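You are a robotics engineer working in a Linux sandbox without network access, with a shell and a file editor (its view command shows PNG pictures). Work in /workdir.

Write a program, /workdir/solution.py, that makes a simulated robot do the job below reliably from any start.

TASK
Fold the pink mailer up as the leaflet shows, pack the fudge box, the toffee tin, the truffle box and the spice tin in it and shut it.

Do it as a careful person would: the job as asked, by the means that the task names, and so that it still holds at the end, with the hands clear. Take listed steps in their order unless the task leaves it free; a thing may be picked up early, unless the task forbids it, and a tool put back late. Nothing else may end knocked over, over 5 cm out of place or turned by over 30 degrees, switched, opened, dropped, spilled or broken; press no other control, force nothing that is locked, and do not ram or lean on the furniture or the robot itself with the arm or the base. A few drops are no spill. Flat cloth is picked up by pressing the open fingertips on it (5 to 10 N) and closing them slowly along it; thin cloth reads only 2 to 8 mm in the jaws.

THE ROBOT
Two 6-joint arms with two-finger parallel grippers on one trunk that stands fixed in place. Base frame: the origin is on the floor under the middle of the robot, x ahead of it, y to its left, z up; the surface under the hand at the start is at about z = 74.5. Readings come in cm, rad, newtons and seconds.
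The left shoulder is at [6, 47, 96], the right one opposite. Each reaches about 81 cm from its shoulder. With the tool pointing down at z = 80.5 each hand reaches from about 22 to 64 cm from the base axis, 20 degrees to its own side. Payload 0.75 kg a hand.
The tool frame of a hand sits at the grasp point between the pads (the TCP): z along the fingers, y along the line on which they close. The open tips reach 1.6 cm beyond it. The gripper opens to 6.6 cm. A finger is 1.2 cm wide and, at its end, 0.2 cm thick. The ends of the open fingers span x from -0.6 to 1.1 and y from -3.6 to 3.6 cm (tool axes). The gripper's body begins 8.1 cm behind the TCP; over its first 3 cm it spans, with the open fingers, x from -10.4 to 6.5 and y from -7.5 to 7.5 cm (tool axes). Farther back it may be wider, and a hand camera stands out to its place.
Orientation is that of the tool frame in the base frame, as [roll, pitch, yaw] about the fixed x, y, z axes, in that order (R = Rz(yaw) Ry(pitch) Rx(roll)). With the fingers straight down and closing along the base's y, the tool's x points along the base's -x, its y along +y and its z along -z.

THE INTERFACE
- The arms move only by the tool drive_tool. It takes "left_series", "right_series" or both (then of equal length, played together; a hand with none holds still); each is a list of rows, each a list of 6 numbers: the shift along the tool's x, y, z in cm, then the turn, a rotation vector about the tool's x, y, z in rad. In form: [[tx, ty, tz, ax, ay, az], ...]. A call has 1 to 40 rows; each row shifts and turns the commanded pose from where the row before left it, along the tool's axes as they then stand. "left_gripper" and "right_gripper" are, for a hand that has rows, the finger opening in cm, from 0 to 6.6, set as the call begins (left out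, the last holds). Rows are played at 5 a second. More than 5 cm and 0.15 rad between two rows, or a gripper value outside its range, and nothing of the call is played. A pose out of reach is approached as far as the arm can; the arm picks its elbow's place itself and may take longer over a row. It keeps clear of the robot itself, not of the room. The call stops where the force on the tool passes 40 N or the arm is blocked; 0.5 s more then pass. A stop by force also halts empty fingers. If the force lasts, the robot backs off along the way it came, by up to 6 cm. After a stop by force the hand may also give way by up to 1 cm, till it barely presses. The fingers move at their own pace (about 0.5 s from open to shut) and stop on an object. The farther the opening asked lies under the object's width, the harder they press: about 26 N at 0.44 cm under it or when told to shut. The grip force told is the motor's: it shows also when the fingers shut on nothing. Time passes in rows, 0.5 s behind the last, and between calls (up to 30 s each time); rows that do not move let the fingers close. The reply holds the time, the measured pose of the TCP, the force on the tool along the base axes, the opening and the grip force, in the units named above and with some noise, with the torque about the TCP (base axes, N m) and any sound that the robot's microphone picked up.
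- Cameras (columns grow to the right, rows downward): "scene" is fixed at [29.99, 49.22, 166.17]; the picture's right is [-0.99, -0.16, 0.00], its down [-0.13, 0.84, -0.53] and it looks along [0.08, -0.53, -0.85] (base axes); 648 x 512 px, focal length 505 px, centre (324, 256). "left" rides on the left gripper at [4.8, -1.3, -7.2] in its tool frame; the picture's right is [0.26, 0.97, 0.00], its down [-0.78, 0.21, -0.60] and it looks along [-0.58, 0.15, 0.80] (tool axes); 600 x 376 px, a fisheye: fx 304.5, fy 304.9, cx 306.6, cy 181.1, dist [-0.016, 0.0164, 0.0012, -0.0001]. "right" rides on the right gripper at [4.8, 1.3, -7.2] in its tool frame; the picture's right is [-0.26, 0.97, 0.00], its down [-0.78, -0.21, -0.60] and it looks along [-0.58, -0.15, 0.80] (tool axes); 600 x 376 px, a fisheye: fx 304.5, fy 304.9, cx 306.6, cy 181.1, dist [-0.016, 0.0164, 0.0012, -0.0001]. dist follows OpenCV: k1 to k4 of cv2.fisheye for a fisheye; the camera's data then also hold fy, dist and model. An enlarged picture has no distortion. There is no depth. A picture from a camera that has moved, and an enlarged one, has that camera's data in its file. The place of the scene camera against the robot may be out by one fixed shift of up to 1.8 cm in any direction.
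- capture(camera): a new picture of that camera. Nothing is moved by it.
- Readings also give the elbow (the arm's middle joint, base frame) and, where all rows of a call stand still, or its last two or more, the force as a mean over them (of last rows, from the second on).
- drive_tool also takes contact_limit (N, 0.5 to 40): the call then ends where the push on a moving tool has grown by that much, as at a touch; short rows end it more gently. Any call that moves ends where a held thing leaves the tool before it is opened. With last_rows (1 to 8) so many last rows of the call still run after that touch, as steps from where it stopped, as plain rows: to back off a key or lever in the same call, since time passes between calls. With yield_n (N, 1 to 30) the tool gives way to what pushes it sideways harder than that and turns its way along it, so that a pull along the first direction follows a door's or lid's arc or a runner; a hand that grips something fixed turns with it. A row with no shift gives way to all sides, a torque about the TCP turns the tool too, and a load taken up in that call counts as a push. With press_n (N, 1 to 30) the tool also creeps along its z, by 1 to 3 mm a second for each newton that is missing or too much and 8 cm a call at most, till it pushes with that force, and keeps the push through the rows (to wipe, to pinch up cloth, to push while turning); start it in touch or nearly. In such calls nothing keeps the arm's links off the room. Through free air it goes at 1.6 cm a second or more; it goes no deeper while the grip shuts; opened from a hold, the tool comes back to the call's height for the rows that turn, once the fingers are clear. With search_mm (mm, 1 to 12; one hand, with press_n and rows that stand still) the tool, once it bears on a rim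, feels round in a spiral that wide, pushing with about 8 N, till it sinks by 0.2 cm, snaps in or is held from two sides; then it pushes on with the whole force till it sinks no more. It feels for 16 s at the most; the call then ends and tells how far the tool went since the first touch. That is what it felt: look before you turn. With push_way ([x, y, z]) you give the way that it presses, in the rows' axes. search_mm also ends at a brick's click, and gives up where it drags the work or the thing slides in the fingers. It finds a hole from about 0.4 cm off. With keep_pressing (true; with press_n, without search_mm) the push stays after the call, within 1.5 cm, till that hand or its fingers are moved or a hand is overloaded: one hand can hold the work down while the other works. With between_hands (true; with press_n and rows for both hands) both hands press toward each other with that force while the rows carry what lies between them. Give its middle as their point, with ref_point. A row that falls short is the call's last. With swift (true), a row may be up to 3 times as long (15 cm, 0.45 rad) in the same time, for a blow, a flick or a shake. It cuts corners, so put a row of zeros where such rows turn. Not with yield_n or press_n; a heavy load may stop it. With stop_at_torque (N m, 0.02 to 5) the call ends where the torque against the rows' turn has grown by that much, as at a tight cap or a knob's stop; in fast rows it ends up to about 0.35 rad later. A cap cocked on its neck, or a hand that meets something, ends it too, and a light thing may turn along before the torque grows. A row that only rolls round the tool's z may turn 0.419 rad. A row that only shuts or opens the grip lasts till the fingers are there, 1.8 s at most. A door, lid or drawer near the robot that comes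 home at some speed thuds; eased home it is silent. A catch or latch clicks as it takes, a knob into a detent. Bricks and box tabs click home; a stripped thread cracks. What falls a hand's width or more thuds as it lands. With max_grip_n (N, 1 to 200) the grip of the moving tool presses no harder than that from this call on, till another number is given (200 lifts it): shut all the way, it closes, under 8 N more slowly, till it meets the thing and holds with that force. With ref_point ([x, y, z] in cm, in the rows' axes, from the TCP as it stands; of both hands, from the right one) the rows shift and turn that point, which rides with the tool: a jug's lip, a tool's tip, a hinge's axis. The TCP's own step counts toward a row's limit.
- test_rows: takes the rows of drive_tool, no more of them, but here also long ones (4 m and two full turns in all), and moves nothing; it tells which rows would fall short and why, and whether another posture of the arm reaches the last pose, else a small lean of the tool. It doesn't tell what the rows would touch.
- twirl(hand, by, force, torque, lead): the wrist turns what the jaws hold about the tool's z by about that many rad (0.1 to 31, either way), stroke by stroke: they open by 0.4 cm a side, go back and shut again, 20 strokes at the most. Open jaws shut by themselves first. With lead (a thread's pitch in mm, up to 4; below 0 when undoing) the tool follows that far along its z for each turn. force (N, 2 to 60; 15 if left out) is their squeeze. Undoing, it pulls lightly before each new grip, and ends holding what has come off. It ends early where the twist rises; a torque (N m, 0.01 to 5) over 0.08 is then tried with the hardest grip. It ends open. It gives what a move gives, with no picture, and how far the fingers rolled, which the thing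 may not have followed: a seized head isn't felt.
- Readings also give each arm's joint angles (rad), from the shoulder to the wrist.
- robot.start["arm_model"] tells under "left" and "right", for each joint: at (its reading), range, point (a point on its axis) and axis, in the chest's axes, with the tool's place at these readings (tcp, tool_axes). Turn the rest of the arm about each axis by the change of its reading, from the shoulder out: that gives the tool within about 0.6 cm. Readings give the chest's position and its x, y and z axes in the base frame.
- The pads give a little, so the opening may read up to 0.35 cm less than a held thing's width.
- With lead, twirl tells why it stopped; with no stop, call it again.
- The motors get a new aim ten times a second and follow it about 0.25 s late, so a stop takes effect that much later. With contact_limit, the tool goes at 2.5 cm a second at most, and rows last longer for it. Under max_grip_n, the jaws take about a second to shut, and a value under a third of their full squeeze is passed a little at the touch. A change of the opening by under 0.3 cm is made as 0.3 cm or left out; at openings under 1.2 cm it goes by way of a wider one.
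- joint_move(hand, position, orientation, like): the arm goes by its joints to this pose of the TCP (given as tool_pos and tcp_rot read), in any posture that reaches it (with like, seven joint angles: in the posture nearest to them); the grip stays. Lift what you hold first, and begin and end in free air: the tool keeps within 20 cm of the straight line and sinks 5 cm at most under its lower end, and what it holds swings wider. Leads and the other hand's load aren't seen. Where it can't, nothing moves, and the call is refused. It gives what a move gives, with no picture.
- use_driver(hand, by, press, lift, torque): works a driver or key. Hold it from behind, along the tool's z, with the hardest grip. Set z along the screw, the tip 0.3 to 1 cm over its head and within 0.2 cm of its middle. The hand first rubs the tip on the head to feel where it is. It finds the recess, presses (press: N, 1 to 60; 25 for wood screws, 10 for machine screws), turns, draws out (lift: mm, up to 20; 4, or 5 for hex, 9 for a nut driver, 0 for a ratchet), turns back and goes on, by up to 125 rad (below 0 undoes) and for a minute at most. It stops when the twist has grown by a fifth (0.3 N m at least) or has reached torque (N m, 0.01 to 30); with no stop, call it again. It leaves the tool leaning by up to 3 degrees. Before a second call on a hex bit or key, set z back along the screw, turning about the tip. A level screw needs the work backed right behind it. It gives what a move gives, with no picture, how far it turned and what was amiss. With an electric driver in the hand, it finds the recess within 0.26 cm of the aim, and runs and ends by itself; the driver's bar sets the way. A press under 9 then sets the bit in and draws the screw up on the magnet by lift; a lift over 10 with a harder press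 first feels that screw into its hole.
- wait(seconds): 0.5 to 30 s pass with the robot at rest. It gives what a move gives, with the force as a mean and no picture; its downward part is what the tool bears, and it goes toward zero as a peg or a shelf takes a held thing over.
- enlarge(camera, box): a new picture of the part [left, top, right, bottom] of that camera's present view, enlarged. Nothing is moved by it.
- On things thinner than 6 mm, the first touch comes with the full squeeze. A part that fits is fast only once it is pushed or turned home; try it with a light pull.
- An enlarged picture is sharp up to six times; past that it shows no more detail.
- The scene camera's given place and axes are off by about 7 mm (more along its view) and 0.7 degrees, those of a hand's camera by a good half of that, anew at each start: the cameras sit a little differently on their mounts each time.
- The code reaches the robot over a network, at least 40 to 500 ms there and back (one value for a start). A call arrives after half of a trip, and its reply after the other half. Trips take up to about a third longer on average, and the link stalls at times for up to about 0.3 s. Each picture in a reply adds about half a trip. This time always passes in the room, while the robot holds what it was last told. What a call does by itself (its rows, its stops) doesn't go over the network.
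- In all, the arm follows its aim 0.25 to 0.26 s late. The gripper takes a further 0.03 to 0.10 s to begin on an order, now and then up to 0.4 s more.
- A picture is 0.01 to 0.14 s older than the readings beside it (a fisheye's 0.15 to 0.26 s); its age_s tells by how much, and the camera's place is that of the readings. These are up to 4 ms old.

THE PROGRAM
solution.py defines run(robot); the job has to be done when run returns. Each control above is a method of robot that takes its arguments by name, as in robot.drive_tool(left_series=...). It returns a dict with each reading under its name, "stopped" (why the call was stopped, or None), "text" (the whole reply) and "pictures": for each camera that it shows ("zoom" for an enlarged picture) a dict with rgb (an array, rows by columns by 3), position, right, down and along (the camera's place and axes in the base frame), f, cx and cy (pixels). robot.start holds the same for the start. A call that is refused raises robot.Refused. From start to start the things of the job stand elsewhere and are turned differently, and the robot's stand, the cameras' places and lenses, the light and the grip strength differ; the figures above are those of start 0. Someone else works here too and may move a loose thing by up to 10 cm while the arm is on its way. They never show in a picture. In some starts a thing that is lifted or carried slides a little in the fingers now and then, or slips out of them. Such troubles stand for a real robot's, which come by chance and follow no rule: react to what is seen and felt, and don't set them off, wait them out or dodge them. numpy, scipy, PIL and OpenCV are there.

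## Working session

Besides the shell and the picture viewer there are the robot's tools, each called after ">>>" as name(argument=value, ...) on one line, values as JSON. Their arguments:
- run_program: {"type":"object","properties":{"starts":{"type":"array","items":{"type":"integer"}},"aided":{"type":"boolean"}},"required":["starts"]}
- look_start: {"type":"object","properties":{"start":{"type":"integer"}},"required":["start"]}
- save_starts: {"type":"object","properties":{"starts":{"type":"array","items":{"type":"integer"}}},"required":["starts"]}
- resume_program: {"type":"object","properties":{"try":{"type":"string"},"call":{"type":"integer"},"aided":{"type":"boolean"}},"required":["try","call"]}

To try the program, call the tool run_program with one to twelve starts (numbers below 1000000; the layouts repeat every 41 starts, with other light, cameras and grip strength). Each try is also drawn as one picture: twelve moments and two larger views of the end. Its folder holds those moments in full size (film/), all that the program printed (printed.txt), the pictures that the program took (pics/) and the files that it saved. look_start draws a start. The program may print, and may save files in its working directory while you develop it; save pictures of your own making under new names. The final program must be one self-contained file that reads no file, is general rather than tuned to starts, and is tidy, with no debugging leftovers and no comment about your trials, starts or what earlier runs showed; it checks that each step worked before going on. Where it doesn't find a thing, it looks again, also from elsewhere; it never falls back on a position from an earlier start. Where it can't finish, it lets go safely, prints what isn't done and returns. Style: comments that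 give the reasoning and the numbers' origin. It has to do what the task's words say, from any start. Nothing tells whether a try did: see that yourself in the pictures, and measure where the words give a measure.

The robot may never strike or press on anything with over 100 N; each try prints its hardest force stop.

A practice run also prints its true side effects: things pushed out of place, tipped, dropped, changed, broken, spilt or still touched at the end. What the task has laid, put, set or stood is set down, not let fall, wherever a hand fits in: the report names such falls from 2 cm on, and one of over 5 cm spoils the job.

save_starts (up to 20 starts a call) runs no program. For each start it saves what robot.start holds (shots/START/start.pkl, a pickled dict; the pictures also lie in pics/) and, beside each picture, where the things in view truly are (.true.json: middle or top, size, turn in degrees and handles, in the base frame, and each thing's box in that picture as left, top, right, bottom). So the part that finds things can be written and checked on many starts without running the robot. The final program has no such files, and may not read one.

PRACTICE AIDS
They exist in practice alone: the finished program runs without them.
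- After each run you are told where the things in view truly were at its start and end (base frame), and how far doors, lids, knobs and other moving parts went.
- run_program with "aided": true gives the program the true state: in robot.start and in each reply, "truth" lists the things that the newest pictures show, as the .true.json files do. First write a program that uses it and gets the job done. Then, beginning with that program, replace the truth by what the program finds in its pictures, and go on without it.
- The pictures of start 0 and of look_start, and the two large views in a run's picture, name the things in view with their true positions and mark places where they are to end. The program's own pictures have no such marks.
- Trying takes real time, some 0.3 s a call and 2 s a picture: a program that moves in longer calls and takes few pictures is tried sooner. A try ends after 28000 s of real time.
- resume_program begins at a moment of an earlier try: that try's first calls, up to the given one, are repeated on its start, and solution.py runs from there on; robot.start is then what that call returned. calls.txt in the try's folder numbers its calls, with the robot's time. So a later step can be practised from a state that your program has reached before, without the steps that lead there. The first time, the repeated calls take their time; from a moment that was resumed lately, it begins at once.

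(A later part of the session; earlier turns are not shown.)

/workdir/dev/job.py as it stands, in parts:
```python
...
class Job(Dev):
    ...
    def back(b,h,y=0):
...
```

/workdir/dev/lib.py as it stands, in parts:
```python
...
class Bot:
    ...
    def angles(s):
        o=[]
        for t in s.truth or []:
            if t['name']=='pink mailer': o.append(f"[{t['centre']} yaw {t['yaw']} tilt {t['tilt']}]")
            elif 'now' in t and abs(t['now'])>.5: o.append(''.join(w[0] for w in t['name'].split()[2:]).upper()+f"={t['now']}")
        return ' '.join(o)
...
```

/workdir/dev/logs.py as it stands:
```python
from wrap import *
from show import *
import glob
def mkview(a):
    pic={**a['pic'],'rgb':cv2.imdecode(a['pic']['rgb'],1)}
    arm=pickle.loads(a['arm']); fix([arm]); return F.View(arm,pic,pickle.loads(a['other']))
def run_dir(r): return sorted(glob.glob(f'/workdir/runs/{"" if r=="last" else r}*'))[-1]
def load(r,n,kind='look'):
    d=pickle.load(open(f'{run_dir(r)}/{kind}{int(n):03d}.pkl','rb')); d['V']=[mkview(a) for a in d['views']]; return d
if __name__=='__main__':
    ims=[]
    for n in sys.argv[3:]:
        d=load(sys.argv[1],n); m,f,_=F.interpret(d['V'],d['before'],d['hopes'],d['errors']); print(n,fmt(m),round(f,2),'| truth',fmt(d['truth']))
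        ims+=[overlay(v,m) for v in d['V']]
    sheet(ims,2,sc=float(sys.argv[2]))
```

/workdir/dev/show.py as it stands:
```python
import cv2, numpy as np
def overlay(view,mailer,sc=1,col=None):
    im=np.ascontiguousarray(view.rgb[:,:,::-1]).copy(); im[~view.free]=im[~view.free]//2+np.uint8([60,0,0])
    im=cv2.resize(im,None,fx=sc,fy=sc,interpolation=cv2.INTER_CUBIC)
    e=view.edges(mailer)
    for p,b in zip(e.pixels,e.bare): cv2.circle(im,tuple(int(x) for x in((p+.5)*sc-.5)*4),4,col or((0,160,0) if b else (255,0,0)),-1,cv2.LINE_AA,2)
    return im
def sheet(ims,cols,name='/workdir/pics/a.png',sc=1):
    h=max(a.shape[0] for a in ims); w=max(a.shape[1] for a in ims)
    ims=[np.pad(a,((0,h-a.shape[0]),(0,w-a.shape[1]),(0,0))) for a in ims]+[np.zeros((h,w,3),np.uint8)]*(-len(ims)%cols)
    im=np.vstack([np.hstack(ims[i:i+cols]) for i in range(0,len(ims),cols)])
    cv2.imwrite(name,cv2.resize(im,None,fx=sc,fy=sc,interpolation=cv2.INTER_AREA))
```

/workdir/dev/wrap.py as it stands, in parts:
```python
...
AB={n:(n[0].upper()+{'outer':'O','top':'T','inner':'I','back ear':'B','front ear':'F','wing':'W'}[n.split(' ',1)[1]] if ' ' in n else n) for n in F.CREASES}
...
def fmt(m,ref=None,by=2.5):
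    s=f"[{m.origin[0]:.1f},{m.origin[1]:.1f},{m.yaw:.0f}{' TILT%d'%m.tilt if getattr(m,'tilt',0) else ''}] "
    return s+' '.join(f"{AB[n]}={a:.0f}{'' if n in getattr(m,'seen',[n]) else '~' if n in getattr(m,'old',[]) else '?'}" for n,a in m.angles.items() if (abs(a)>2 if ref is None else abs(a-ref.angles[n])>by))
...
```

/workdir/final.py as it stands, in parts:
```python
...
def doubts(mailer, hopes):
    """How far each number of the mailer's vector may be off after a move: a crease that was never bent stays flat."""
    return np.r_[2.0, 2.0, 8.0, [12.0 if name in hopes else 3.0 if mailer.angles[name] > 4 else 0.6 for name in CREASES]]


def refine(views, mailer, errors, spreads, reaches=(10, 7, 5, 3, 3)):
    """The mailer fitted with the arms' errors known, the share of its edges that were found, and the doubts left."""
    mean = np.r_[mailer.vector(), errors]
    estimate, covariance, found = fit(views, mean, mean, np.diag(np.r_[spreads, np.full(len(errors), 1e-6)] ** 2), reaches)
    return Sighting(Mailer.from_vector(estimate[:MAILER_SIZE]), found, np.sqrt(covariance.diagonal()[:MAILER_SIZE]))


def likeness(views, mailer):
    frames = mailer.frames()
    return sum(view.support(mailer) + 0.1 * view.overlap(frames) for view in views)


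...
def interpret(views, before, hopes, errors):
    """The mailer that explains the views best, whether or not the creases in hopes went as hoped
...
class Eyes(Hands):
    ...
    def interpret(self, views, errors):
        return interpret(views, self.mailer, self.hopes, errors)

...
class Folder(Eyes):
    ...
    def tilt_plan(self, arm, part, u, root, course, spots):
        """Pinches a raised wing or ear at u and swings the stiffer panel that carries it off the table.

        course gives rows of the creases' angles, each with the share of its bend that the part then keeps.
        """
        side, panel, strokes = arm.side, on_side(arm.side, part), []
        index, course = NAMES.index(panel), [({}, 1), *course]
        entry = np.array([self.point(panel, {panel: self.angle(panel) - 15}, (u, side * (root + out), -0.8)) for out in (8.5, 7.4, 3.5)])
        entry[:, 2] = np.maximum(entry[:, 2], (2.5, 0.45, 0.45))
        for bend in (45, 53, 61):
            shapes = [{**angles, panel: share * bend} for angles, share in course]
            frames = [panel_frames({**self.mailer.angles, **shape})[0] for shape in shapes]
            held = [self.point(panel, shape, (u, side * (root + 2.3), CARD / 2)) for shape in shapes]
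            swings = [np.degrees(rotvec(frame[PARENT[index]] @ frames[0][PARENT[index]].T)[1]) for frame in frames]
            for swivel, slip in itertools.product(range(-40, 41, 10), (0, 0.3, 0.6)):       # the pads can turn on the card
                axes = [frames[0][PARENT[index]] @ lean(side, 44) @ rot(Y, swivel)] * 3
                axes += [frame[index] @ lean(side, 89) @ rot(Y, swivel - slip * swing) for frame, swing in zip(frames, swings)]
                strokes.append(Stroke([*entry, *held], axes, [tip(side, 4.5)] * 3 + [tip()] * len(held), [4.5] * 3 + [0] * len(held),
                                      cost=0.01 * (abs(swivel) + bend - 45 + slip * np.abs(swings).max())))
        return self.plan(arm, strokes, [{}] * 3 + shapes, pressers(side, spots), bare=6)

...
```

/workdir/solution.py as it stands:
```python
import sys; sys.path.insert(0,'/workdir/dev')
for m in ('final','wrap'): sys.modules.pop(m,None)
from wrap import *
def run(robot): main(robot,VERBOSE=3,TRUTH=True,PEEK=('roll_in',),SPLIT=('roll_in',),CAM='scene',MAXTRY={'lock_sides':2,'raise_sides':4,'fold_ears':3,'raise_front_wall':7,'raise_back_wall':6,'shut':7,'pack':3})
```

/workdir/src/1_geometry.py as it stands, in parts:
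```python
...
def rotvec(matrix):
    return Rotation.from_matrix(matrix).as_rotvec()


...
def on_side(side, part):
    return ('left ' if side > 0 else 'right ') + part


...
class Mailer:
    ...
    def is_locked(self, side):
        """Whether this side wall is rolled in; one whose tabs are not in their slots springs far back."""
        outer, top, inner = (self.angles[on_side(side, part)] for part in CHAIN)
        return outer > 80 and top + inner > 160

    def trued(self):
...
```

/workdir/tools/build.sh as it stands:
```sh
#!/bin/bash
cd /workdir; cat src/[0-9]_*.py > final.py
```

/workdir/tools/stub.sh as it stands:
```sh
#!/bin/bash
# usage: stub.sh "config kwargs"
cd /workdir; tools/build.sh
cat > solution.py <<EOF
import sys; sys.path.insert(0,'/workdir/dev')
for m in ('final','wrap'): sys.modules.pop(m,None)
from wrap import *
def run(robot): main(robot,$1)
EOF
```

```bash
cd /workdir && cat > /tmp/t.py <<'E'
import sys; sys.path.insert(0,'/workdir/dev')
from logs import *
ims=[]
for r,n in (('132_start0',285),('131_start0',388),('123_start5',316),('123_start5',239)):
    d=load(r,n); V=d['V']; S=F.interpret(V,d['before'],d['hopes'],d['errors']); T=F.refine(V,d['truth'],d['errors'],F.doubts(d['truth'],d['hopes']))
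    print(r,n,'before',fmt(d['before']),{AB[k]:round(v) for k,v in d['hopes'].items()},'\n  est',fmt(S.mailer),round(S.found,2),round(F.likeness(V,S.mailer)),'\n  tru',fmt(d['truth']),round(T.found,2),round(F.likeness(V,T.mailer)))
    ims+=[overlay(v,S.mailer) for v in V]+[overlay(V[0],T.mailer)]*(len(V)==1)
sheet(ims,2,sc=.7)
E
tools/py /tmp/t.py; sed -n '/turn 0: Trying/,+8p' runs/132_start0/printed.txt | cut -c1-200 | head -9
```

```text
132_start0 285 before [44.8,-0.5,-2] front=45 back=35 lid=5 LO=50 LI=25 LB=83 LF=80 RO=54 RT=-8 RI=26 RB=84 RF=85 {'front': 45} 
  est [50.7,-2.6,5] front=51 back=33 lid=4 LO=50 LI=24 LB=85 LF=76 RO=51 RT=-8 RI=27 RB=83 RF=83 0.23 185 
  tru [48.5,-3.1,4 TILT14] front=49 back=33 lid=8~ LO=49 LI=24 LB=83 LF=79 LW=-3~ RO=51 RI=19 RB=83 RF=84 0.27 105
131_start0 388 before [33.0,0.0,180] front=92 back=89 lid=11 LO=57 LT=36 LI=68 LB=86 LF=88 RO=56 RT=7 RB=86 RF=88 {'front': 85, 'back': 85} 
  est [32.5,-0.7,181] front=68 back=38 lid=12 LO=54 LT=33 LI=65 LB=89 LF=88 RO=57 RT=5 RB=86 RF=88 0.42 424 
  tru [32.0,-0.8,180 TILT3] front=54 back=40 lid=13 LO=54 LT=35 LI=66 LB=80 LF=82 RO=56 RT=7 RB=85 RF=82 0.47 462
123_start5 316 before [32.9,-0.2,184] front=88 back=90 LO=89 LT=92 LI=87 LB=89 LF=90 LW=2 RO=51 RT=8 RI=12 RB=86 RF=86 {'RO': 90, 'RT': 82, 'RI': 98} 
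  est [32.9,-0.4,184] front=91 back=89 LO=88 LT=93 LI=88 LB=89 LF=90 LW=3 RO=92 RT=-5 RI=-7 RB=82 RF=84 0.67 416 
  tru [32.7,-0.3,185] front=87 back=88 LO=90 LT=93 LI=87 LB=90 LF=90 LW=2 RO=90 RT=78 RI=101 RB=90~ RF=90 0.65 413
123_start5 239 before [36.0,-2.6,-4] front=39 back=42 LO=55 LT=8 LI=14 LB=80 LF=84 RO=5 RT=11 RB=79 RF=82 {'RO': 55, 'RT': 10, 'RI': 15} 
  est [36.0,-2.5,-4] front=40 back=41 LO=54 LT=8 LI=14 LB=79 LF=83 RO=57 RT=12 RI=11 RB=84 RF=83 0.37 299 
  tru [35.9,-2.3,-4] front=37 back=40 LO=54 LT=12 LI=11 LB=80 LF=84 LW=-3~ RO=56 RT=9 RI=14 RB=81 RF=82 0.37 300
turn 0: Trying again: an arm fell short
   NOTE 280 right handow 2 (row 2: joint 2 at its end (1 is at the shoulder); short by 0.9 cm and 0.017 rad)
   anchor left [ -3 -21  -8  14   5 -21] [-2  3  2  1  0 -2]
   anchor right [ -4  43 -12  -7  14  11] [-3 40 -5 -7  6  8]
 285 t658 [48.5,-3.1,4 TILT14] RT=-1 RI=19 | 0.11 [  5.9   4.4 -87.9] VIS RI=31/19 RF=90/84
turn 1:  294 t688 [33.6,-1.1,178] back=38 lid=9 | 0.72  VIS back=44/38 lid=2/9
 300 t702 [24.7,0.0,180] RO=38 | 0.68  VIS RO=47/38
     303 follow r[ 2.1 14.5  5.5]g5.2 [24.6,0.0,180] LO=64
     305 follow r[ 2.2 11.5  6. ]g5.2 [24.6,0.0,180] LO=88 LB=89 LF=89
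```

View /workdir/pics/a.png

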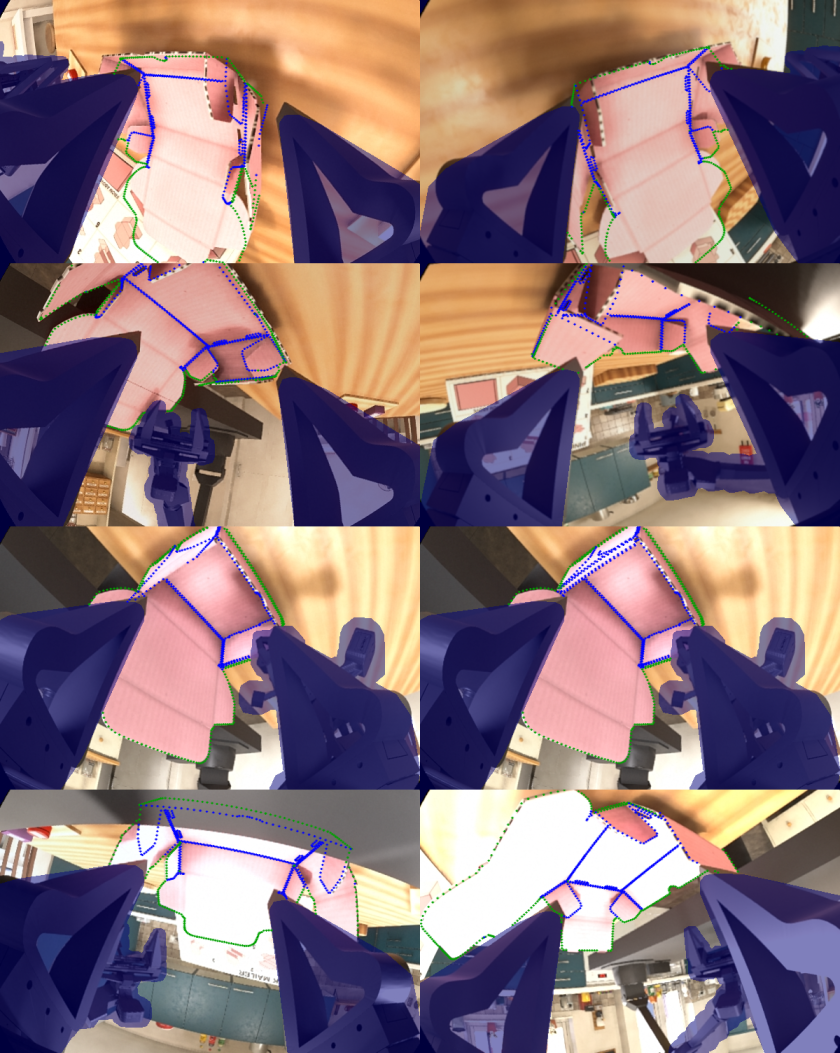

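```bash
cd /workdir && cat > /tmp/ed.py <<'E'
import sys; sys.path.insert(0,'/workdir/dev')
from ed import *
load(1)
sub('''        outer, top, inner = (self.angles[on_side(side, part)] for part in CHAIN)
        return outer > 80 and top + inner > 160
''','''        return self.angles[on_side(side, 'outer')] > 78
''')
sub("one whose tabs are not in their slots springs far back.","one whose tabs are not in their slots springs back to 55 degrees.")
load(6)
sub('''            swings = [np.degrees(rotvec(frame''','''            pulls = 0.3 * (np.array(held) - (np.sign(u) * HALF_DEPTH, 0, 0)) * (1, 0, 1)     # keep the lid from buckling
            swings = [np.degrees(rotvec(frame''')
sub('''[4.5] * 3 + [0] * len(held),
                                      cost=0.01''','''[4.5] * 3 + [0] * len(held),
                                      np.r_[np.zeros((4, 3)), pulls[1:]], 0.01''')
E
tools/py /tmp/ed.py && tools/stub.sh "VERBOSE=5,TRUTH=True,PEEK=('roll_in',),SPLIT=('roll_in',),CAM=None,MAXTRY={'lock_sides':2,'raise_sides':4,'fold_ears':3,'raise_front_wall':7,'raise_back_wall':6,'shut':7,'pack':3}" && STOP=settle tools/py tools/dry.py 0 2>&1 | cut -c1-300
```

```text
== 0
pry 0 l1.2 l0.5 r1.2 r0.7: tilt 1 l1.2 r1.2 r0.7: END 29 67.0
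 cpu 4
```

>>> run_program(starts=[9,15,0,7], aided=true)

```text
start 9: the program ran to its end; ended at 633 s after 265 calls; force stops 0; side effects: none; picture: runs/133_start9/film.png
truly, at the start (base frame, cm): pink mailer middle [34.6, -11.1, 74.6], turned -102.0 degrees; fudge box middle [41.2, 34.3, 76.3], turned 146.0 degrees; pink mailer inside top [35.0, -11.2, 74.8], turned -102.0 degrees; toffee tin middle [35.6, 27.3, 76.3], turned 135.0 degrees; truffle box middle [51.2, -48.5, 76.3], turned 105.0 degrees; spice tin middle [42.4, -50.2, 76.3], turned 94.0 degrees; pink mailer left wall top middle [38.0, 4.0, 74.6], turned to 0.0 degrees (shut 90.0, open 0.0); pink mailer left outer wall middle [37.3, 0.8, 74.6], turned to -0.0 degrees (shut 90.0, open 0.0); pink mailer left inner wall middle [38.7, 7.1, 74.6], turned to 0.0 degrees (shut 90.0, open 0.0); pink mailer left front ear middle [28.9, 1.9, 74.6], turned to -0.0 degrees (shut 90.0, open 0.0); pink mailer left back ear middle [45.3, -1.7, 74.6], turned to 0.0 degrees (shut 90.0, open 0.0); pink mailer right back ear middle [40.4, -24.1, 74.6], turned to 0.0 degrees (shut 90.0, open 0.0); pink mailer right lid wing middle [49.0, -24.9, 74.6], turned to 0.0 degrees (shut 90.0, open 0.0); pink mailer right wall top middle [31.3, -26.2, 74.6], turned to 0.0 degrees (shut 90.0, open 0.0); pink mailer front wall middle [26.3, -9.3, 74.6], turned to 0.0 degrees (shut 90.0, open 0.0); pink mailer right outer wall middle [32.0, -23.1, 74.6], turned to -0.0 degrees (shut 90.0, open 0.0)
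truly, at the end (base frame, cm): pink mailer middle [38.0, -15.1, 74.6], turned -91.0 degrees; fudge box middle [41.2, 34.3, 76.3], turned 146.0 degrees; pink mailer inside top [38.4, -15.1, 74.8], turned -91.0 degrees; toffee tin middle [35.6, 27.3, 76.3], turned 135.0 degrees; truffle box middle [51.2, -48.5, 76.3], turned 105.0 degrees; spice tin middle [42.4, -50.2, 76.3], turned 94.0 degrees; pink mailer left front ear middle [32.5, -5.5, 78.3], turned to 78.9 degrees (shut 90.0, open 0.0); pink mailer right back ear middle [44.1, -24.5, 78.3], turned to 81.5 degrees (shut 90.0, open 0.0); pink mailer right lid wing middle [52.0, -25.5, 82.3], turned to -3.5 degrees (shut 90.0, open 0.0); pink mailer lid middle [51.9, -15.2, 82.3], turned to 5.0 degrees (shut 90.0, open 0.0); pink mailer front wall middle [30.5, -15.0, 76.8], turned to 48.5 degrees (shut 90.0, open 0.0); pink mailer right front ear middle [32.3, -24.4, 78.4], turned to 81.5 degrees (shut 90.0, open 0.0); pink mailer back wall middle [45.9, -15.2, 76.5], turned to 40.5 degrees (shut 90.0, open 0.0); pink mailer tuck flap middle [57.6, -15.3, 88.1], turned to 0.1 degrees (shut 90.0, open 0.0); pink mailer left inner wall middle [38.2, 2.5, 76.9], turned to 49.9 degrees (shut 90.0, open 0.0); pink mailer left outer wall middle [38.2, -2.8, 74.7], turned to 0.0 degrees (shut 90.0, open 0.0)
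truly, parts that move: pink mailer left wall top turns from 90 (shut) to 0 (open) degrees: 0 at the start, -0.3 to 4.5 on the way, 2.2 at the end; pink mailer left outer wall turns from 90 (shut) to 0 (open) degrees: -0 at the start, -6.5 to 5.4 on the way, 0 at the end; pink mailer left inner wall turns from 90 (shut) to 0 (open) degrees: 0 at the start, -0.3 to 49.9 on the way, 49.9 at the end; pink mailer left front ear turns from 90 (shut) to 0 (open) degrees: -0 at the start, -0 to 79.4 on the way, 78.9 at the end; pink mailer left back ear turns from 90 (shut) to 0 (open) degrees: 0 at the start, -1.3 to 78.4 on the way, 77.6 at the end; pink mailer right back ear turns from 90 (shut) to 0 (open) degrees: 0 at the start, 0 to 82.3 on the way, 81.5 at the end; pink mailer right lid wing turns from 90 (shut) to 0 (open) degrees: 0 at the start, -26.4 to 60.7 on the way, -3.5 at the end; pink mailer right wall top turns from 90 (shut) to 0 (open) degrees: 0 at the start, -0.2 to 0 on the way, -0.2 at the end
calibrated 19 32.8 [ 34.5 -11.5 -13.5] [34.6,-11.1,-12] 
   [-1.6  0.4  0.   2.2 -2.8  0.7] [-0.8 -0.2  0.3] lag [[0, -13, -7, -4, -2, 3], [4, 19, 8, -1, 6, 3]]
   [ 0.2 -0.1  0.1 -1.8  1.5  0.2] [-0.2 -0.1  0.5] lag [[-1, -11, -9, 0, -1, -4], [0, 16, 5, 0, 13, 3]]
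scan 4 [ 0.5 -0.5] [ 0.2 -0.1] [-0.2 -0.8] [-0.8 -0.3]
drag 0 l30.2 l24.9 r1.3 r21.8:  32 t59 [32.3,-6.3,-1]  | 0.81  
pry 1 l1.1 l0.5 r1.3 r0.8:  52 t100 [32.4,-6.2,-2]  | 0.65  
pry 2 l1.1 l0.5 r1.3 r0.7:  72 t145 [32.5,-6.2,-3]  | 0.66 [-0.2 -0.2 -2.1] 
pry 3 l1.2 l0.4 r1.3 r0.6:  92 t186 [32.5,-6.1,-5] LW=5 | 0.64  VIS LW=-4/5
pry 4 l1.2 l0.5 r1.2 r0.7:  112 t227 [32.6,-6.2,-4] RW=21 | 0.79  
tilt 5 l1.2 l0.6 r1.2:  125 t262 [32.0,-5.9,-6] back=45~ lid=6 RW=-4 | 0.76  
drag 0:  132 t282 [36.5,-11.2,0]  | 0.73  
pry 0 l0.4 l0.2 r0.6 r0.4:  152 t324 [36.5,-11.2,0] LF=22 | 0.69  VIS LF=-4/22
tilt 1 l0.4 r0.6 r0.4:  164 t352 [36.5,-11.4,1] front=9 | 0.75  
bend_front_plan 2 l0.6 r0.8:  172 t376 [39.4,-10.9,-17]  | 0.73  
drag 3:  179 t393 [37.7,-11.4,-6]  | 0.65  
bend_front_plan 4 l0.5 r0.8:  187 t417 [38.1,-11.4,-7] front=46 | 0.70  
fold_ear 0 l0.7:  195 t443 [38.1,-11.4,-8] LB=78 | 0.67  
fold_ear 0 l0.4:  203 t469 [38.1,-11.5,-8] front=38 LF=79 | 0.69  
fold_ear 0 r0.6:  211 t491 [38.3,-11.5,-7] RB=82 | 0.74  
fold_ear 0 r0.7:  219 t511 [38.6,-11.0,-8] RF=82 | 0.75 [-0.2 -0.5 -0.6] 
curl_side 0 l0.7:  235 t547 [37.2,-11.5,2] front=48 LI=23 | 0.77  VIS LI=13/23
swing_side 1 l0.8:  243 t574 [38.0,-15.0,-1] LI=47 | 0.71 [-0.5 -0.3 -0.3] 
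 246 t578 [38.0,-15.0,-1] LI=47 | 0.73 [-0.5 -0.3 -0.3] 
swing_side 2 l0.8:  254 t606 [38.0,-15.1,-1] LI=49 | 0.78 [-0.5 -0.5 -0.3] VIS LT=17/2 LI=32/49
swing_side 3 l0.8:  262 t629 [38.0,-15.1,-1]  | 0.77 [-0.5 -0.4 -0.2] 
 265 t633 [38.0,-15.1,-1]  | 0.79 [-0.5 -0.4 -0.3] VIS LT=16/2 LI=34/50
ABORT

start 15: the program ran to its end; ended at 542 s after 241 calls; force stops 4, the hardest at 50 N; side effects: none; picture: runs/133_start15/film.png
truly, at the start (base frame, cm): pink mailer middle [23.7, -2.7, 74.6], turned -87.0 degrees; fudge box middle [31.3, 34.2, 76.3], turned 156.0 degrees; pink mailer inside top [24.1, -2.7, 74.8], turned -87.0 degrees; toffee tin middle [27.1, 26.3, 76.3], turned 145.0 degrees; truffle box middle [42.2, -45.5, 76.3], turned 125.0 degrees; spice tin middle [34.5, -50.2, 76.3], turned 114.0 degrees; pink mailer left back ear middle [31.5, 9.2, 74.6], turned to 0.0 degrees (shut 90.0, open 0.0); pink mailer left outer wall middle [23.0, 9.5, 74.6], turned to -0.0 degrees (shut 90.0, open 0.0); pink mailer left wall top middle [22.9, 12.8, 74.6], turned to 0.0 degrees (shut 90.0, open 0.0); pink mailer left inner wall middle [22.7, 15.9, 74.6], turned to 0.0 degrees (shut 90.0, open 0.0); pink mailer back wall middle [32.2, -2.3, 74.6], turned to -0.0 degrees (shut 90.0, open 0.0); pink mailer left lid wing middle [40.2, 8.5, 74.6], turned to 0.0 degrees (shut 90.0, open 0.0); pink mailer left front ear middle [14.7, 8.3, 74.6], turned to -0.0 degrees (shut 90.0, open 0.0); pink mailer right inner wall middle [24.6, -21.3, 74.6], turned to 0.0 degrees (shut 90.0, open 0.0); pink mailer lid middle [40.6, -1.8, 74.6], turned to -0.0 degrees (shut 90.0, open 0.0); pink mailer right wall top middle [24.5, -18.2, 74.6],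 turned to 0.0 degrees (shut 90.0, open 0.0)
truly, at the end (base frame, cm): pink mailer middle [39.1, -17.3, 74.6], turned -95.0 degrees; fudge box middle [31.3, 34.2, 76.3], turned 156.0 degrees; pink mailer inside top [39.5, -17.4, 74.8], turned -95.0 degrees; toffee tin middle [27.1, 26.3, 76.3], turned 145.0 degrees; truffle box middle [42.3, -45.8, 76.3], turned 124.0 degrees; spice tin middle [34.5, -50.3, 76.3], turned 113.0 degrees; pink mailer left front ear middle [34.3, -7.6, 78.4], turned to 83.9 degrees (shut 90.0, open 0.0); pink mailer right front ear middle [32.4, -26.3, 78.3], turned to 75.8 degrees (shut 90.0, open 0.0); pink mailer front wall middle [31.5, -16.6, 76.7], turned to 46.7 degrees (shut 90.0, open 0.0); pink mailer right back ear middle [44.2, -27.3, 78.3], turned to 78.7 degrees (shut 90.0, open 0.0); pink mailer left outer wall middle [40.3, -5.1, 74.7], turned to 0.4 degrees (shut 90.0, open 0.0); pink mailer left wall top middle [40.6, -1.9, 74.7], turned to 1.3 degrees (shut 90.0, open 0.0); pink mailer left inner wall middle [40.8, 1.0, 76.0], turned to 24.1 degrees (shut 90.0, open 0.0); pink mailer right outer wall middle [37.9, -29.5, 74.7], turned to 0.1 degrees (shut 90.0, open 0.0); pink mailer back wall middle [46.9, -18.1, 76.6], turned to 42.3 degrees (shut 90.0, open 0.0); pink mailer lid middle [52.7, -18.6, 82.6], turned to 5.3 degrees (shut 90.0, open 0.0)
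truly, parts that move: pink mailer left back ear turns from 90 (shut) to 0 (open) degrees: 0 at the start, -1.5 to 84.3 on the way, 83.6 at the end; pink mailer left outer wall turns from 90 (shut) to 0 (open) degrees: -0 at the start, -5.9 to 2.6 on the way, 0.4 at the end; pink mailer left wall top turns from 90 (shut) to 0 (open) degrees: 0 at the start, -1.4 to 3.5 on the way, 1.3 at the end; pink mailer left inner wall turns from 90 (shut) to 0 (open) degrees: 0 at the start, -0.4 to 24.9 on the way, 24.1 at the end; pink mailer back wall turns from 90 (shut) to 0 (open) degrees: -0 at the start, -0 to 46.5 on the way, 42.3 at the end; pink mailer left lid wing turns from 90 (shut) to 0 (open) degrees: 0 at the start, 0 to 0.1 on the way, 0 at the end; pink mailer left front ear turns from 90 (shut) to 0 (open) degrees: -0 at the start, -0 to 84.6 on the way, 83.9 at the end; pink mailer right inner wall turns from 90 (shut) to 0 (open) degrees: 0 at the start, 0 to 0.1 on the way, 0.1 at the end
 0.2 -0.  -0.3  1.2  1.5] [0.2 0.2 0.1] lag [[-2, -11, -5, -10, 1, 0], [4, 14, 7, 0, 4, 5]]
scan 8 [-0.  -0.1] [-0.2 -0.2] [-0.4 -0.3] [-0.3 -0.3]
pry 0 l1.7 l0.4 r1.5 r0.4:  50 t94 [23.7,-2.7,3] RW=7 | 0.78 [-0.3 -0.5  0.6] 
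pry 1 l1.8 l0.5 r1.5 r0.5:  70 t134 [23.6,-2.6,3] RW=29 | 0.84 [-0.3 -0.5  0.7] 
tilt 2 l1.8 l0.4 r1.5:  83 t166 [22.9,-2.3,2] back=46 lid=6 RW=-4 | 0.80  
   NOTE 84 left hand w 16 (row 16: the arm would meet the robot's body; short by 0.8 cm and 0.0 rad)
drag 0: Trying again: an arm fell short
   anchor left [  0  -9  35   3 -19  18] [ 1  3 14  3 -5  4]
   anchor right [  0   0  29  -6 -17 -19] [-1  7 11 -4 -4 -5]
 93 t184 [22.9,-2.3,2]  | 0.81 [-0.5 -0.3 -0.4] 
   NOTE 96
drag 1: Trying again: stopped in row 6 (left hand): the force on the tool passed its limit at 40 N (the readings are from after the stop); the commanded pose is now the measured one
 103 t205 [24.6,-3.0,1]  | 0.83  
drag 2:  110 t225 [36.0,-10.8,0]  | 0.82  
pry 0 l0.5 l0.2 r0.6 r0.3:  130 t266 [36.0,-10.9,0] LF=27 | 0.74 [-0.5 -0.4 -0.2] 
tilt 1 l0.5 r0.6 r0.4:  142 t293 [36.0,-10.9,0] front=10 | 0.79  
bend_front_plan 2 l0.9 r0.9:  150 t318 [36.3,-10.8,-2] front=45 | 0.80  
fold_ear 0 l0.5:  158 t342 [36.4,-10.9,-2] LB=84 | 0.71 [-0.6 -0.1 -0.8] 
fold_ear 0 l0.4:  166 t366 [36.4,-10.8,-2] front=40 LF=85 | 0.70 [-0.7 -0.4 -0.7] 
fold_ear 0 r0.6:  174 t391 [36.4,-10.9,-2] RB=80 | 0.79  
fold_ear 0 r0.7:  182 t413 [36.7,-10.5,-3] RF=76 | 0.79  
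curl_side 0 l0.7:  198 t450 [38.2,-11.3,-1] front=47 LI=24 | 0.79 [-0.6 -0.3 -0.4] 
 201 t458 [38.2,-11.3,-1] front=47 LI=24 | 0.79 [-0.5 -0.3  0. ] 
   NOTE 205
swing_side 1 l0.8: Trying again: stopped in row 8 (left hand): the force on the tool passed its limit at 43 N (the readings are from after the stop); the commanded pose is now the measured one
 212 t483 [38.5,-13.5,-3] LI=19 | 0.51  VIS RB=93/79
   NOTE 216
swing_side 2 l0.8: Trying again: stopped in row 8 (right hand): the force on the tool passed its limit at 40 N (the readings are from after the stop); the commanded pose is now the measured one
   anchor left [ 11 -27  59  39  -4 -37] [ 2  2 12 -1 -1  1]
 224 t506 [38.9,-16.0,-4]  | 0.76  
 227 t511 [38.9,-16.0,-4]  | 0.77  
   NOTE 231
swing_side 3 l0.9: Trying again: stopped in row 6 (left hand): the force on the tool passed its limit at 50 N (the readings are from after the stop); the commanded pose is now the measured one
 238 t536 [39.1,-17.3,-5] LI=24 | 0.77  
 241 t541 [39.1,-17.3,-5] LI=24 | 0.77  
ABORT

start 0: the program ran to its end; ended at 281 s after 146 calls; force stops 0; side effects: none; picture: runs/133_start0/film.png
truly, at the start (base frame, cm): pink mailer middle [33.8, -8.0, 74.6], turned -91.0 degrees; fudge box middle [55.5, 30.8, 76.3], turned 78.0 degrees; pink mailer inside top [34.2, -8.0, 74.8], turned -91.0 degrees; toffee tin middle [46.9, 33.2, 76.3], turned 67.0 degrees; truffle box middle [57.4, -50.8, 76.3], turned 63.0 degrees; spice tin middle [49.7, -46.2, 76.3], turned 52.0 degrees; pink mailer right back ear middle [42.1, -19.6, 74.6], turned to 0.0 degrees (shut 90.0, open 0.0); pink mailer right inner wall middle [33.6, -26.7, 74.6], turned to 0.0 degrees (shut 90.0, open 0.0); pink mailer right wall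 top middle [33.7, -23.5, 74.6], turned to 0.0 degrees (shut 90.0, open 0.0); pink mailer right outer wall middle [33.7, -20.3, 74.6], turned to -0.0 degrees (shut 90.0, open 0.0); pink mailer right lid wing middle [50.8, -18.5, 74.6], turned to 0.0 degrees (shut 90.0, open 0.0); pink mailer left front ear middle [25.5, 3.6, 74.6], turned to -0.0 degrees (shut 90.0, open 0.0); pink mailer left wall top middle [34.0, 7.5, 74.6], turned to 0.0 degrees (shut 90.0, open 0.0); pink mailer left outer wall middle [33.9, 4.2, 74.6], turned to -0.0 degrees (shut 90.0, open 0.0); pink mailer left inner wall middle [34.0, 10.7, 74.6], turned to 0.0 degrees (shut 90.0, open 0.0); pink mailer left back ear middle [42.4, 3.4, 74.6], turned to 0.0 degrees (shut 90.0, open 0.0)
truly, at the end (base frame, cm): pink mailer middle [33.8, -7.9, 74.7], turned -91.0 degrees; fudge box middle [55.5, 30.8, 76.3], turned 78.0 degrees; pink mailer inside top [34.2, -7.9, 74.8], turned -91.0 degrees; toffee tin middle [46.9, 33.2, 76.3], turned 67.0 degrees; truffle box middle [57.4, -50.8, 76.3], turned 63.0 degrees; spice tin middle [49.7, -46.2, 76.3], turned 52.0 degrees; pink mailer left back ear middle [42.5, 3.4, 74.7], turned to 0.1 degrees (shut 90.0, open 0.0); pink mailer right inner wall middle [33.3, -26.6, 74.7], turned to -0.0 degrees (shut 90.0, open 0.0); pink mailer right wall top middle [33.4, -23.4, 74.7], turned to -0.0 degrees (shut 90.0, open 0.0); pink mailer left lid wing middle [51.1, 2.0, 74.7], turned to 0.2 degrees (shut 90.0, open 0.0); pink mailer right outer wall middle [33.5, -20.1, 74.7], turned to 0.0 degrees (shut 90.0, open 0.0); pink mailer left outer wall middle [34.1, 4.4, 74.7], turned to 0.0 degrees (shut 90.0, open 0.0); pink mailer left wall top middle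 [34.2, 7.6, 74.7], turned to -0.0 degrees (shut 90.0, open 0.0); pink mailer right back ear middle [41.9, -19.6, 74.7], turned to 0.1 degrees (shut 90.0, open 0.0); pink mailer left inner wall middle [34.2, 10.8, 74.7], turned to -0.0 degrees (shut 90.0, open 0.0); pink mailer back wall middle [42.3, -8.1, 74.7], turned to -0.0 degrees (shut 90.0, open 0.0)
truly, parts that move: pink mailer right back ear turns from 90 (shut) to 0 (open) degrees: 0 at the start, 0 to 0.1 on the way, 0.1 at the end; pink mailer right inner wall turns from 90 (shut) to 0 (open) degrees: 0 at the start, 0 to 0 on the way, -0 at the end; pink mailer right wall top turns from 90 (shut) to 0 (open) degrees: 0 at the start, 0 to 0 on the way, -0 at the end; pink mailer right outer wall turns from 90 (shut) to 0 (open) degrees: -0 at the start, -0 to -0 on the way, 0 at the end; pink mailer right lid wing turns from 90 (shut) to 0 (open) degrees: 0 at the start, 0 to 0.1 on the way, 0.1 at the end; pink mailer left front ear turns from 90 (shut) to 0 (open) degrees: -0 at the start, -0 to -0 on the way, -0 at the end; pink mailer left wall top turns from 90 (shut) to 0 (open) degrees: 0 at the start, 0 to 0 on the way, -0 at the end; pink mailer left outer wall turns from 90 (shut) to 0 (open) degrees: -0 at the start, -0 to -0 on the way, 0 at the end
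calibrated 20 33.3 [34.2 -7.8  0.1] [33.8,-8.0,-1] 
   [ 0.5  0.1 -0.   0.1  0.4 -0.4] [-0.3  0.1  0.6] lag [[-1, -8, -5, -11, 1, 3], [3, 22, 0, -6, 8, 13]]
   [ 1.9 -0.2 -0.  -3.2 -2.3 -1.3] [-0.3 -0.3 -0.1] lag [[0, -12, -9, -1, -1, 0], [3, 20, 6, 2, 7, 7]]
scan 4 [-0.   0.5] [-0.2  0.3] [1.2 0.3] [0.5 0.8]
pry 0 l1.1 l0.5 r1.2 r0.7:  46 t82 [33.8,-8.1,-1]  | 0.59  
pry 1 l1.1 l0.6 r1.2 r0.6:  66 t122 [33.9,-7.9,-2]  | 0.57  
pry 2 l1.2 l0.7 r1.2 r0.9:  86 t162 [33.9,-7.9,-2]  | 0.59  
pry 3 l1.2 l0.5 r1.2 r0.7:  106 t200 [33.9,-7.9,-3]  | 0.62  
pry 4 l1.2 l0.6 r1.2 r0.7:  126 t242 [33.9,-7.9,-2]  | 0.71  
pry 5 l1.2 l0.7 r1.2 r0.9:  146 t281 [33.8,-7.9,-1]  | 0.70  
ABORT

start 7: the program ran to its end; ended at 446 s after 216 calls; force stops 3, the hardest at 42 N; side effects: none; picture: runs/133_start7/film.png
truly, at the start (base frame, cm): pink mailer middle [27.9, -13.7, 74.6], turned -85.0 degrees; fudge box middle [49.9, 16.1, 76.3], turned -15.0 degrees; pink mailer inside top [28.3, -13.7, 74.8], turned -85.0 degrees; toffee tin middle [52.9, 24.6, 76.3], turned -26.0 degrees; truffle box middle [34.6, -45.2, 76.3], turned -108.0 degrees; spice tin middle [42.9, -48.5, 76.3], turned -119.0 degrees; pink mailer right inner wall middle [29.7, -32.3, 74.6], turned to 0.0 degrees (shut 90.0, open 0.0); pink mailer right wall top middle [29.4, -29.1, 74.6], turned to 0.0 degrees (shut 90.0, open 0.0); pink mailer right outer wall middle [29.1, -25.9, 74.6], turned to -0.0 degrees (shut 90.0, open 0.0); pink mailer right back ear middle [37.4, -24.3, 74.6], turned to 0.0 degrees (shut 90.0, open 0.0); pink mailer left back ear middle [35.2, -1.5, 74.6], turned to 0.0 degrees (shut 90.0, open 0.0); pink mailer left wall top middle [26.4, 1.7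, 74.6], turned to 0.0 degrees (shut 90.0, open 0.0); pink mailer left inner wall middle [26.1, 4.9, 74.6], turned to 0.0 degrees (shut 90.0, open 0.0); pink mailer left outer wall middle [26.8, -1.5, 74.6], turned to -0.0 degrees (shut 90.0, open 0.0); pink mailer left lid wing middle [43.9, -1.8, 74.6], turned to 0.0 degrees (shut 90.0, open 0.0); pink mailer right front ear middle [20.7, -25.9, 74.6], turned to -0.0 degrees (shut 90.0, open 0.0)
truly, at the end (base frame, cm): pink mailer middle [38.3, -16.7, 74.7], turned -99.0 degrees; fudge box middle [49.9, 16.1, 76.3], turned -15.0 degrees; pink mailer inside top [38.7, -16.8, 74.8], turned -99.0 degrees; toffee tin middle [52.9, 24.6, 76.3], turned -26.0 degrees; truffle box middle [34.6, -45.2, 76.3], turned -108.0 degrees; spice tin middle [42.9, -48.6, 76.3], turned -119.0 degrees; pink mailer left front ear middle [33.9, -6.5, 78.3], turned to 81.3 degrees (shut 90.0, open 0.0); pink mailer lid middle [52.1, -18.9, 82.3], turned to -0.6 degrees (shut 90.0, open 0.0); pink mailer right back ear middle [42.7, -27.0, 78.3], turned to 79.7 degrees (shut 90.0, open 0.0); pink mailer right lid wing middle [50.6, -29.1, 82.2], turned to -3.8 degrees (shut 90.0, open 0.0); pink mailer front wall middle [30.7, -15.5, 76.6], turned to 43.3 degrees (shut 90.0, open 0.0); pink mailer tuck flap middle [58.0, -19.9, 87.7], turned to 0.1 degrees (shut 90.0, open 0.0); pink mailer back wall middle [46.0, -17.9, 76.6], turned to 42.7 degrees (shut 90.0, open 0.0); pink mailer right front ear middle [30.9, -25.0, 78.3], turned to 81.1 degrees (shut 90.0, open 0.0); pink mailer left outer wall middle [40.2, -4.6, 74.7], turned to 0.2 degrees (shut 90.0, open 0.0); pink mailer left wall top middle [40.8, -1.4, 74.7], turned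 to 1.0 degrees (shut 90.0, open 0.0)
truly, parts that move: pink mailer right inner wall turns from 90 (shut) to 0 (open) degrees: 0 at the start, 0 to 0.6 on the way, 0.1 at the end; pink mailer right wall top turns from 90 (shut) to 0 (open) degrees: 0 at the start, -0.1 to 0.6 on the way, -0.1 at the end; pink mailer right outer wall turns from 90 (shut) to 0 (open) degrees: -0 at the start, -0 to 0.8 on the way, 0 at the end; pink mailer right back ear turns from 90 (shut) to 0 (open) degrees: 0 at the start, 0 to 80.3 on the way, 79.7 at the end; pink mailer left back ear turns from 90 (shut) to 0 (open) degrees: 0 at the start, -0.3 to 80 on the way, 79.5 at the end; pink mailer left wall top turns from 90 (shut) to 0 (open) degrees: 0 at the start, -1.3 to 7.1 on the way, 1 at the end; pink mailer left inner wall turns from 90 (shut) to 0 (open) degrees: 0 at the start, -0.4 to 40.9 on the way, 23.7 at the end; pink mailer left outer wall turns from 90 (shut) to 0 (open) degrees: -0 at the start, -2.5 to 3 on the way, 0.2 at the end
calibrated 19 29.7 [ 27.4 -13.9   5.4] [27.9,-13.7,5] 
   [ 0.4  0.2 -0.2 -1.8  1.2  1.8] [-0.4 -0.4  0.3] lag [[0, -15, -3, -3, -3, 4], [3, 18, 5, -1, 4, 9]]
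   [ 0.9  0.2 -0.1 -2.4  1.5 -1. ] [-0.4  0.3  0.8] lag [[-3, -7, -8, 4, -2, -11], [2, 20, 3, 4, 7, -1]]
scan 8 [-0.4 -0.5] [-0.6 -0.1] [-0.6  0. ] [-0.7  0.1]
pry 0 l1.6 l0.7 r1.4 r0.7:  51 t87 [27.9,-13.7,5]  | 0.70 [-0.6 -0.3  0.4] 
pry 1 l1.6 l0.5 r1.4 r0.6:  71 t123 [27.8,-13.7,6] RW=21 | 0.71 [-0.6 -0.3 -0.5] 
tilt 2 l1.6 l0.4 r1.4:  84 t152 [27.1,-13.6,4] back=49~ RW=-4 | 0.75  
drag 0:  91 t168 [36.1,-12.2,0]  | 0.81 [-0.7 -0.3 -0. ] 
pry 0 l0.5 l0.2 r0.6 r0.4:  111 t208 [36.1,-12.3,0] LF=26 | 0.78  
tilt 1 l0.4 r0.6 r0.4:  123 t233 [36.1,-12.3,0] front=9 | 0.85 [-0.6 -0.2 -0.2] 
bend_front_plan 2 l0.8 r0.9:  131 t255 [36.8,-12.5,-2] front=44 | 0.78 [-0.5 -0.3 -0.5] 
fold_ear 0 l0.6:  139 t279 [36.9,-12.6,-3] LB=80 | 0.75 [-0.6 -0.3 -0.3] 
fold_ear 0 l0.4:  147 t301 [36.9,-12.6,-3] front=36 LF=82 | 0.73 [-0.6 -0.3 -0.3] 
fold_ear 0 r0.6:  155 t323 [37.0,-12.5,-3] RB=80 | 0.80 [-0.8 -0.4  0.7] 
fold_ear 0 r0.6:  163 t344 [37.0,-12.3,-3] RF=82 | 0.78 [-0.5 -0.2  0.2] 
curl_side 0 l0.7:  179 t375 [38.2,-12.3,-4] front=44 LI=24 | 0.79 [-0.5 -0.3 -0. ] 
 182 t379 [38.2,-12.3,-4] front=44 LI=24 | 0.80 [-0.5 -0.3  0. ] 
   NOTE 186
swing_side 1 l0.8: Trying again: stopped in row 8 (right hand): the force on the tool passed its limit at 40 N (the readings are from after the stop); the commanded pose is now the measured one
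 193 t404 [38.3,-14.2,-8]  | 0.81 [-0.8 -0.3  0.5] 
   NOTE 197
swing_side 2 l0.9: Trying again: stopped in row 8 (left hand): the force on the tool passed its limit at 42 N (the readings are from after the stop); the commanded pose is now the measured one
   anchor left [  9 -35  53  32   1 -28] [ 3  1 16  2  0 -4]
 205 t425 [38.4,-16.4,-9]  | 0.75 [-0.8 -0.2 -0.1] VIS RB=97/80
   NOTE 209
swing_side 3 l1.0: Trying again: stopped in row 8 (left hand): the force on the tool passed its limit at 40 N (the readings are from after the stop); the commanded pose is now the measured one
 216 t446 [38.3,-16.7,-9]  | 0.81 [-0.7 -0.3 -0.1] 
ABORT
```

```bash
cd /workdir
cat tools/dry.py; grep -n -A12 "^def lean\|^def tip" src/1_geometry.py; grep -n -A32 "^def hand_balls" src/1_geometry.py
```

```text
import sys,json,glob,pickle,time; from wrap import *
class Mock:
    Refused=ZeroDivisionError
    def __init__(s,k):
        s.start=pickle.load(open(f'/workdir/shots/{k}/start.pkl','rb')); T={}
        for f in glob.glob(f'/workdir/shots/{k}/pics/*.true.json'):
            d=json.load(open(f)); d=d if isinstance(d,list) else d.get('things',d)
            for t in d: T[t['name']]=t
        s.start['truth']=list(T.values()); s.mailer=true_mailer(s.start['truth'],Mailer(0,0,0)); s.clock=0
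        s.pose={h:(np.array(s.start[h+'_tool_pos']),F.Rotation.from_euler('xyz',s.start[h+'_tcp_rot']).as_matrix()) for h in('left','right')}; s.g=dict(left=6.6,right=6.6); s.job=None
    def reply(s):
        r=dict(clock=round(s.clock,1),stopped=None,text='')
        for h,(p,R) in s.pose.items(): r[h+'_wrist_force']=[0,0,0]; r[h+'_joint angles']=np.insert(F.joints_for(1 if h=='left' else -1,p,R)*([-1,1,1,-1,1,-1] if h=='left' else 1),2,0); r[h+'_tool_pos']=p; r[h+'_tcp_rot']=F.Rotation.from_matrix(R).as_euler('xyz'); r[h+'_opening']=max(s.g[h],s.width[h])
        return r
    width=dict(left=.25,right=.25)
    def drive_tool(s,**k):
        for h in s.pose:
            for row in k.get(h+'_series',[]):
                assert np.linalg.norm(row[:3])<5 and np.linalg.norm(row[3:])<.15
                p,R=s.pose[h]; s.pose[h]=(p+R@row[:3],R@F.matrix_of(row[3:])); n=len(k[h+'_series'])
            s.g[h]=k.get(h+'_gripper',s.g[h])
        s.clock+=n*.2+.8; return s.reply()
    def joint_move(s,**k): return s.reply()
class D(Dev):
    def check_load(s,arm,item): pass
for k in sys.argv[1:]:
    t=time.time(); print('==',k); main(Mock(int(k)),D,DRY=True,VERBOSE=2.5,STOP=os.environ.get("STOP")); print(f' cpu {time.time()-t:.0f}')
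156:def tip(finger=0, opening=0.0):
157-    """Tool point at the end of the finger on the +y (1) or -y (-1) side, or of both when shut."""
158-    return np.array([0.25, finger * (opening / 2 + 0.06), 1.6])
159-
160-
161:def lean(side, tilt, bearing=90, roll=0):
162-    """Tool axes for a hand that leans by tilt: to the given side at bearing 90, toward -x at 0."""
163-    return rot(Z, side * (90 - bearing)) @ rot(X, -side * tilt) @ DOWN @ rot(Z, side * roll)
164-
165-
166-def hand_balls(side, opening):
167-    """The hand as balls (x, y, z, radius) in tool axes; the sizes are read off its pictures."""
168-    finger = ((1.2, (0.2,), 0.35, 0.45), (2.4, (-0.45, 0.6), 0.7, 0.55), (3.6, (-0.9, 0.8), 1.0, 0.7),
169-              (5.0, (-1.4, 1.0), 1.35, 0.9), (6.8, (-2, 0, 1.6), 1.7, 1.05), (8.3, (-1, 1), 1.7, 1.1))
170-    fingers = [(x, sign * (opening / 2 + y), 1.6 - back, radius)
171-               for sign in (1, -1) for back, xs, y, radius in finger for x in xs]
172-    rail = [(x, y, -8.7, 1.6) for x in (-0.8, 0.8) for y in np.linspace(-6.4, 6.4, 7)]
173-    bracket = [(-9.3, -0.8, -11.3, 2.3), (-9.3, 0.8, -11.3, 2.3), (-7.6, 0, -12.7, 2.5), (-4.5, 0, -12.2, 1.6)]
166:def hand_balls(side, opening):
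167-    """The hand as balls (x, y, z, radius) in tool axes; the sizes are read off its pictures."""
168-    finger = ((1.2, (0.2,), 0.35, 0.45), (2.4, (-0.45, 0.6), 0.7, 0.55), (3.6, (-0.9, 0.8), 1.0, 0.7),
169-              (5.0, (-1.4, 1.0), 1.35, 0.9), (6.8, (-2, 0, 1.6), 1.7, 1.05), (8.3, (-1, 1), 1.7, 1.1))
170-    fingers = [(x, sign * (opening / 2 + y), 1.6 - back, radius)
171-               for sign in (1, -1) for back, xs, y, radius in finger for x in xs]
172-    rail = [(x, y, -8.7, 1.6) for x in (-0.8, 0.8) for y in np.linspace(-6.4, 6.4, 7)]
173-    bracket = [(-9.3, -0.8, -11.3, 2.3), (-9.3, 0.8, -11.3, 2.3), (-7.6, 0, -12.7, 2.5), (-4.5, 0, -12.2, 1.6)]
174-    camera = [(5.3, -1.3 * side, -8, 1.5), (3.3, -side, -9, 1.2)]
175-    return np.array(fingers + rail + bracket + camera + [(0, 0, -12, 3.3), (0, 0, -16, 3.3), (0, 0, -20, 3.6)])
176-
177-
178-def arm_balls(side, q, opening):
179-    """Centres (n, balls, 3) and radii of the balls of hand and forearm at the joint angles q (n, 6)."""
180-    position, axes, elbow, wrist, _ = chain(side, q)
181-    hand = hand_balls(side, opening)
182-    forearm = wrist[:, None] + np.linspace(0.15, 1, 6)[:, None] * (elbow - wrist)[:, None]
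183-    centres = position[:, None] + hand[:, :3] @ np.swapaxes(axes, 1, 2)
184-    return np.concatenate([centres, forearm], 1), np.r_[hand[:, 3], np.full(6, 4.0)]
185-
186-
187-def ball_gap(centres, radii, others, other_radii):
188-    """Least gap between each of n sets of balls (n, a, 3) and the set others (b, 3)."""
189-    middle = others.mean(0)
190-    a, b = (centres - middle).astype(np.float32), (others - middle).astype(np.float32)
191-    distance = np.sqrt(np.maximum((a ** 2).sum(-1)[..., None] + (b ** 2).sum(-1) - 2 * a @ b.T, 0))
192-    return ((distance - other_radii).min(-1) - radii).min(-1)
193-
194-
195-# ------------------------------------------------------------------------------- the mailer
196-
197-# The flat blank, measured in pictures from above. Its frame lies in the middle of the floor's
198-# underside: u toward the lid, v to the left, w up. A panel has a parent, a point of its crease,
```

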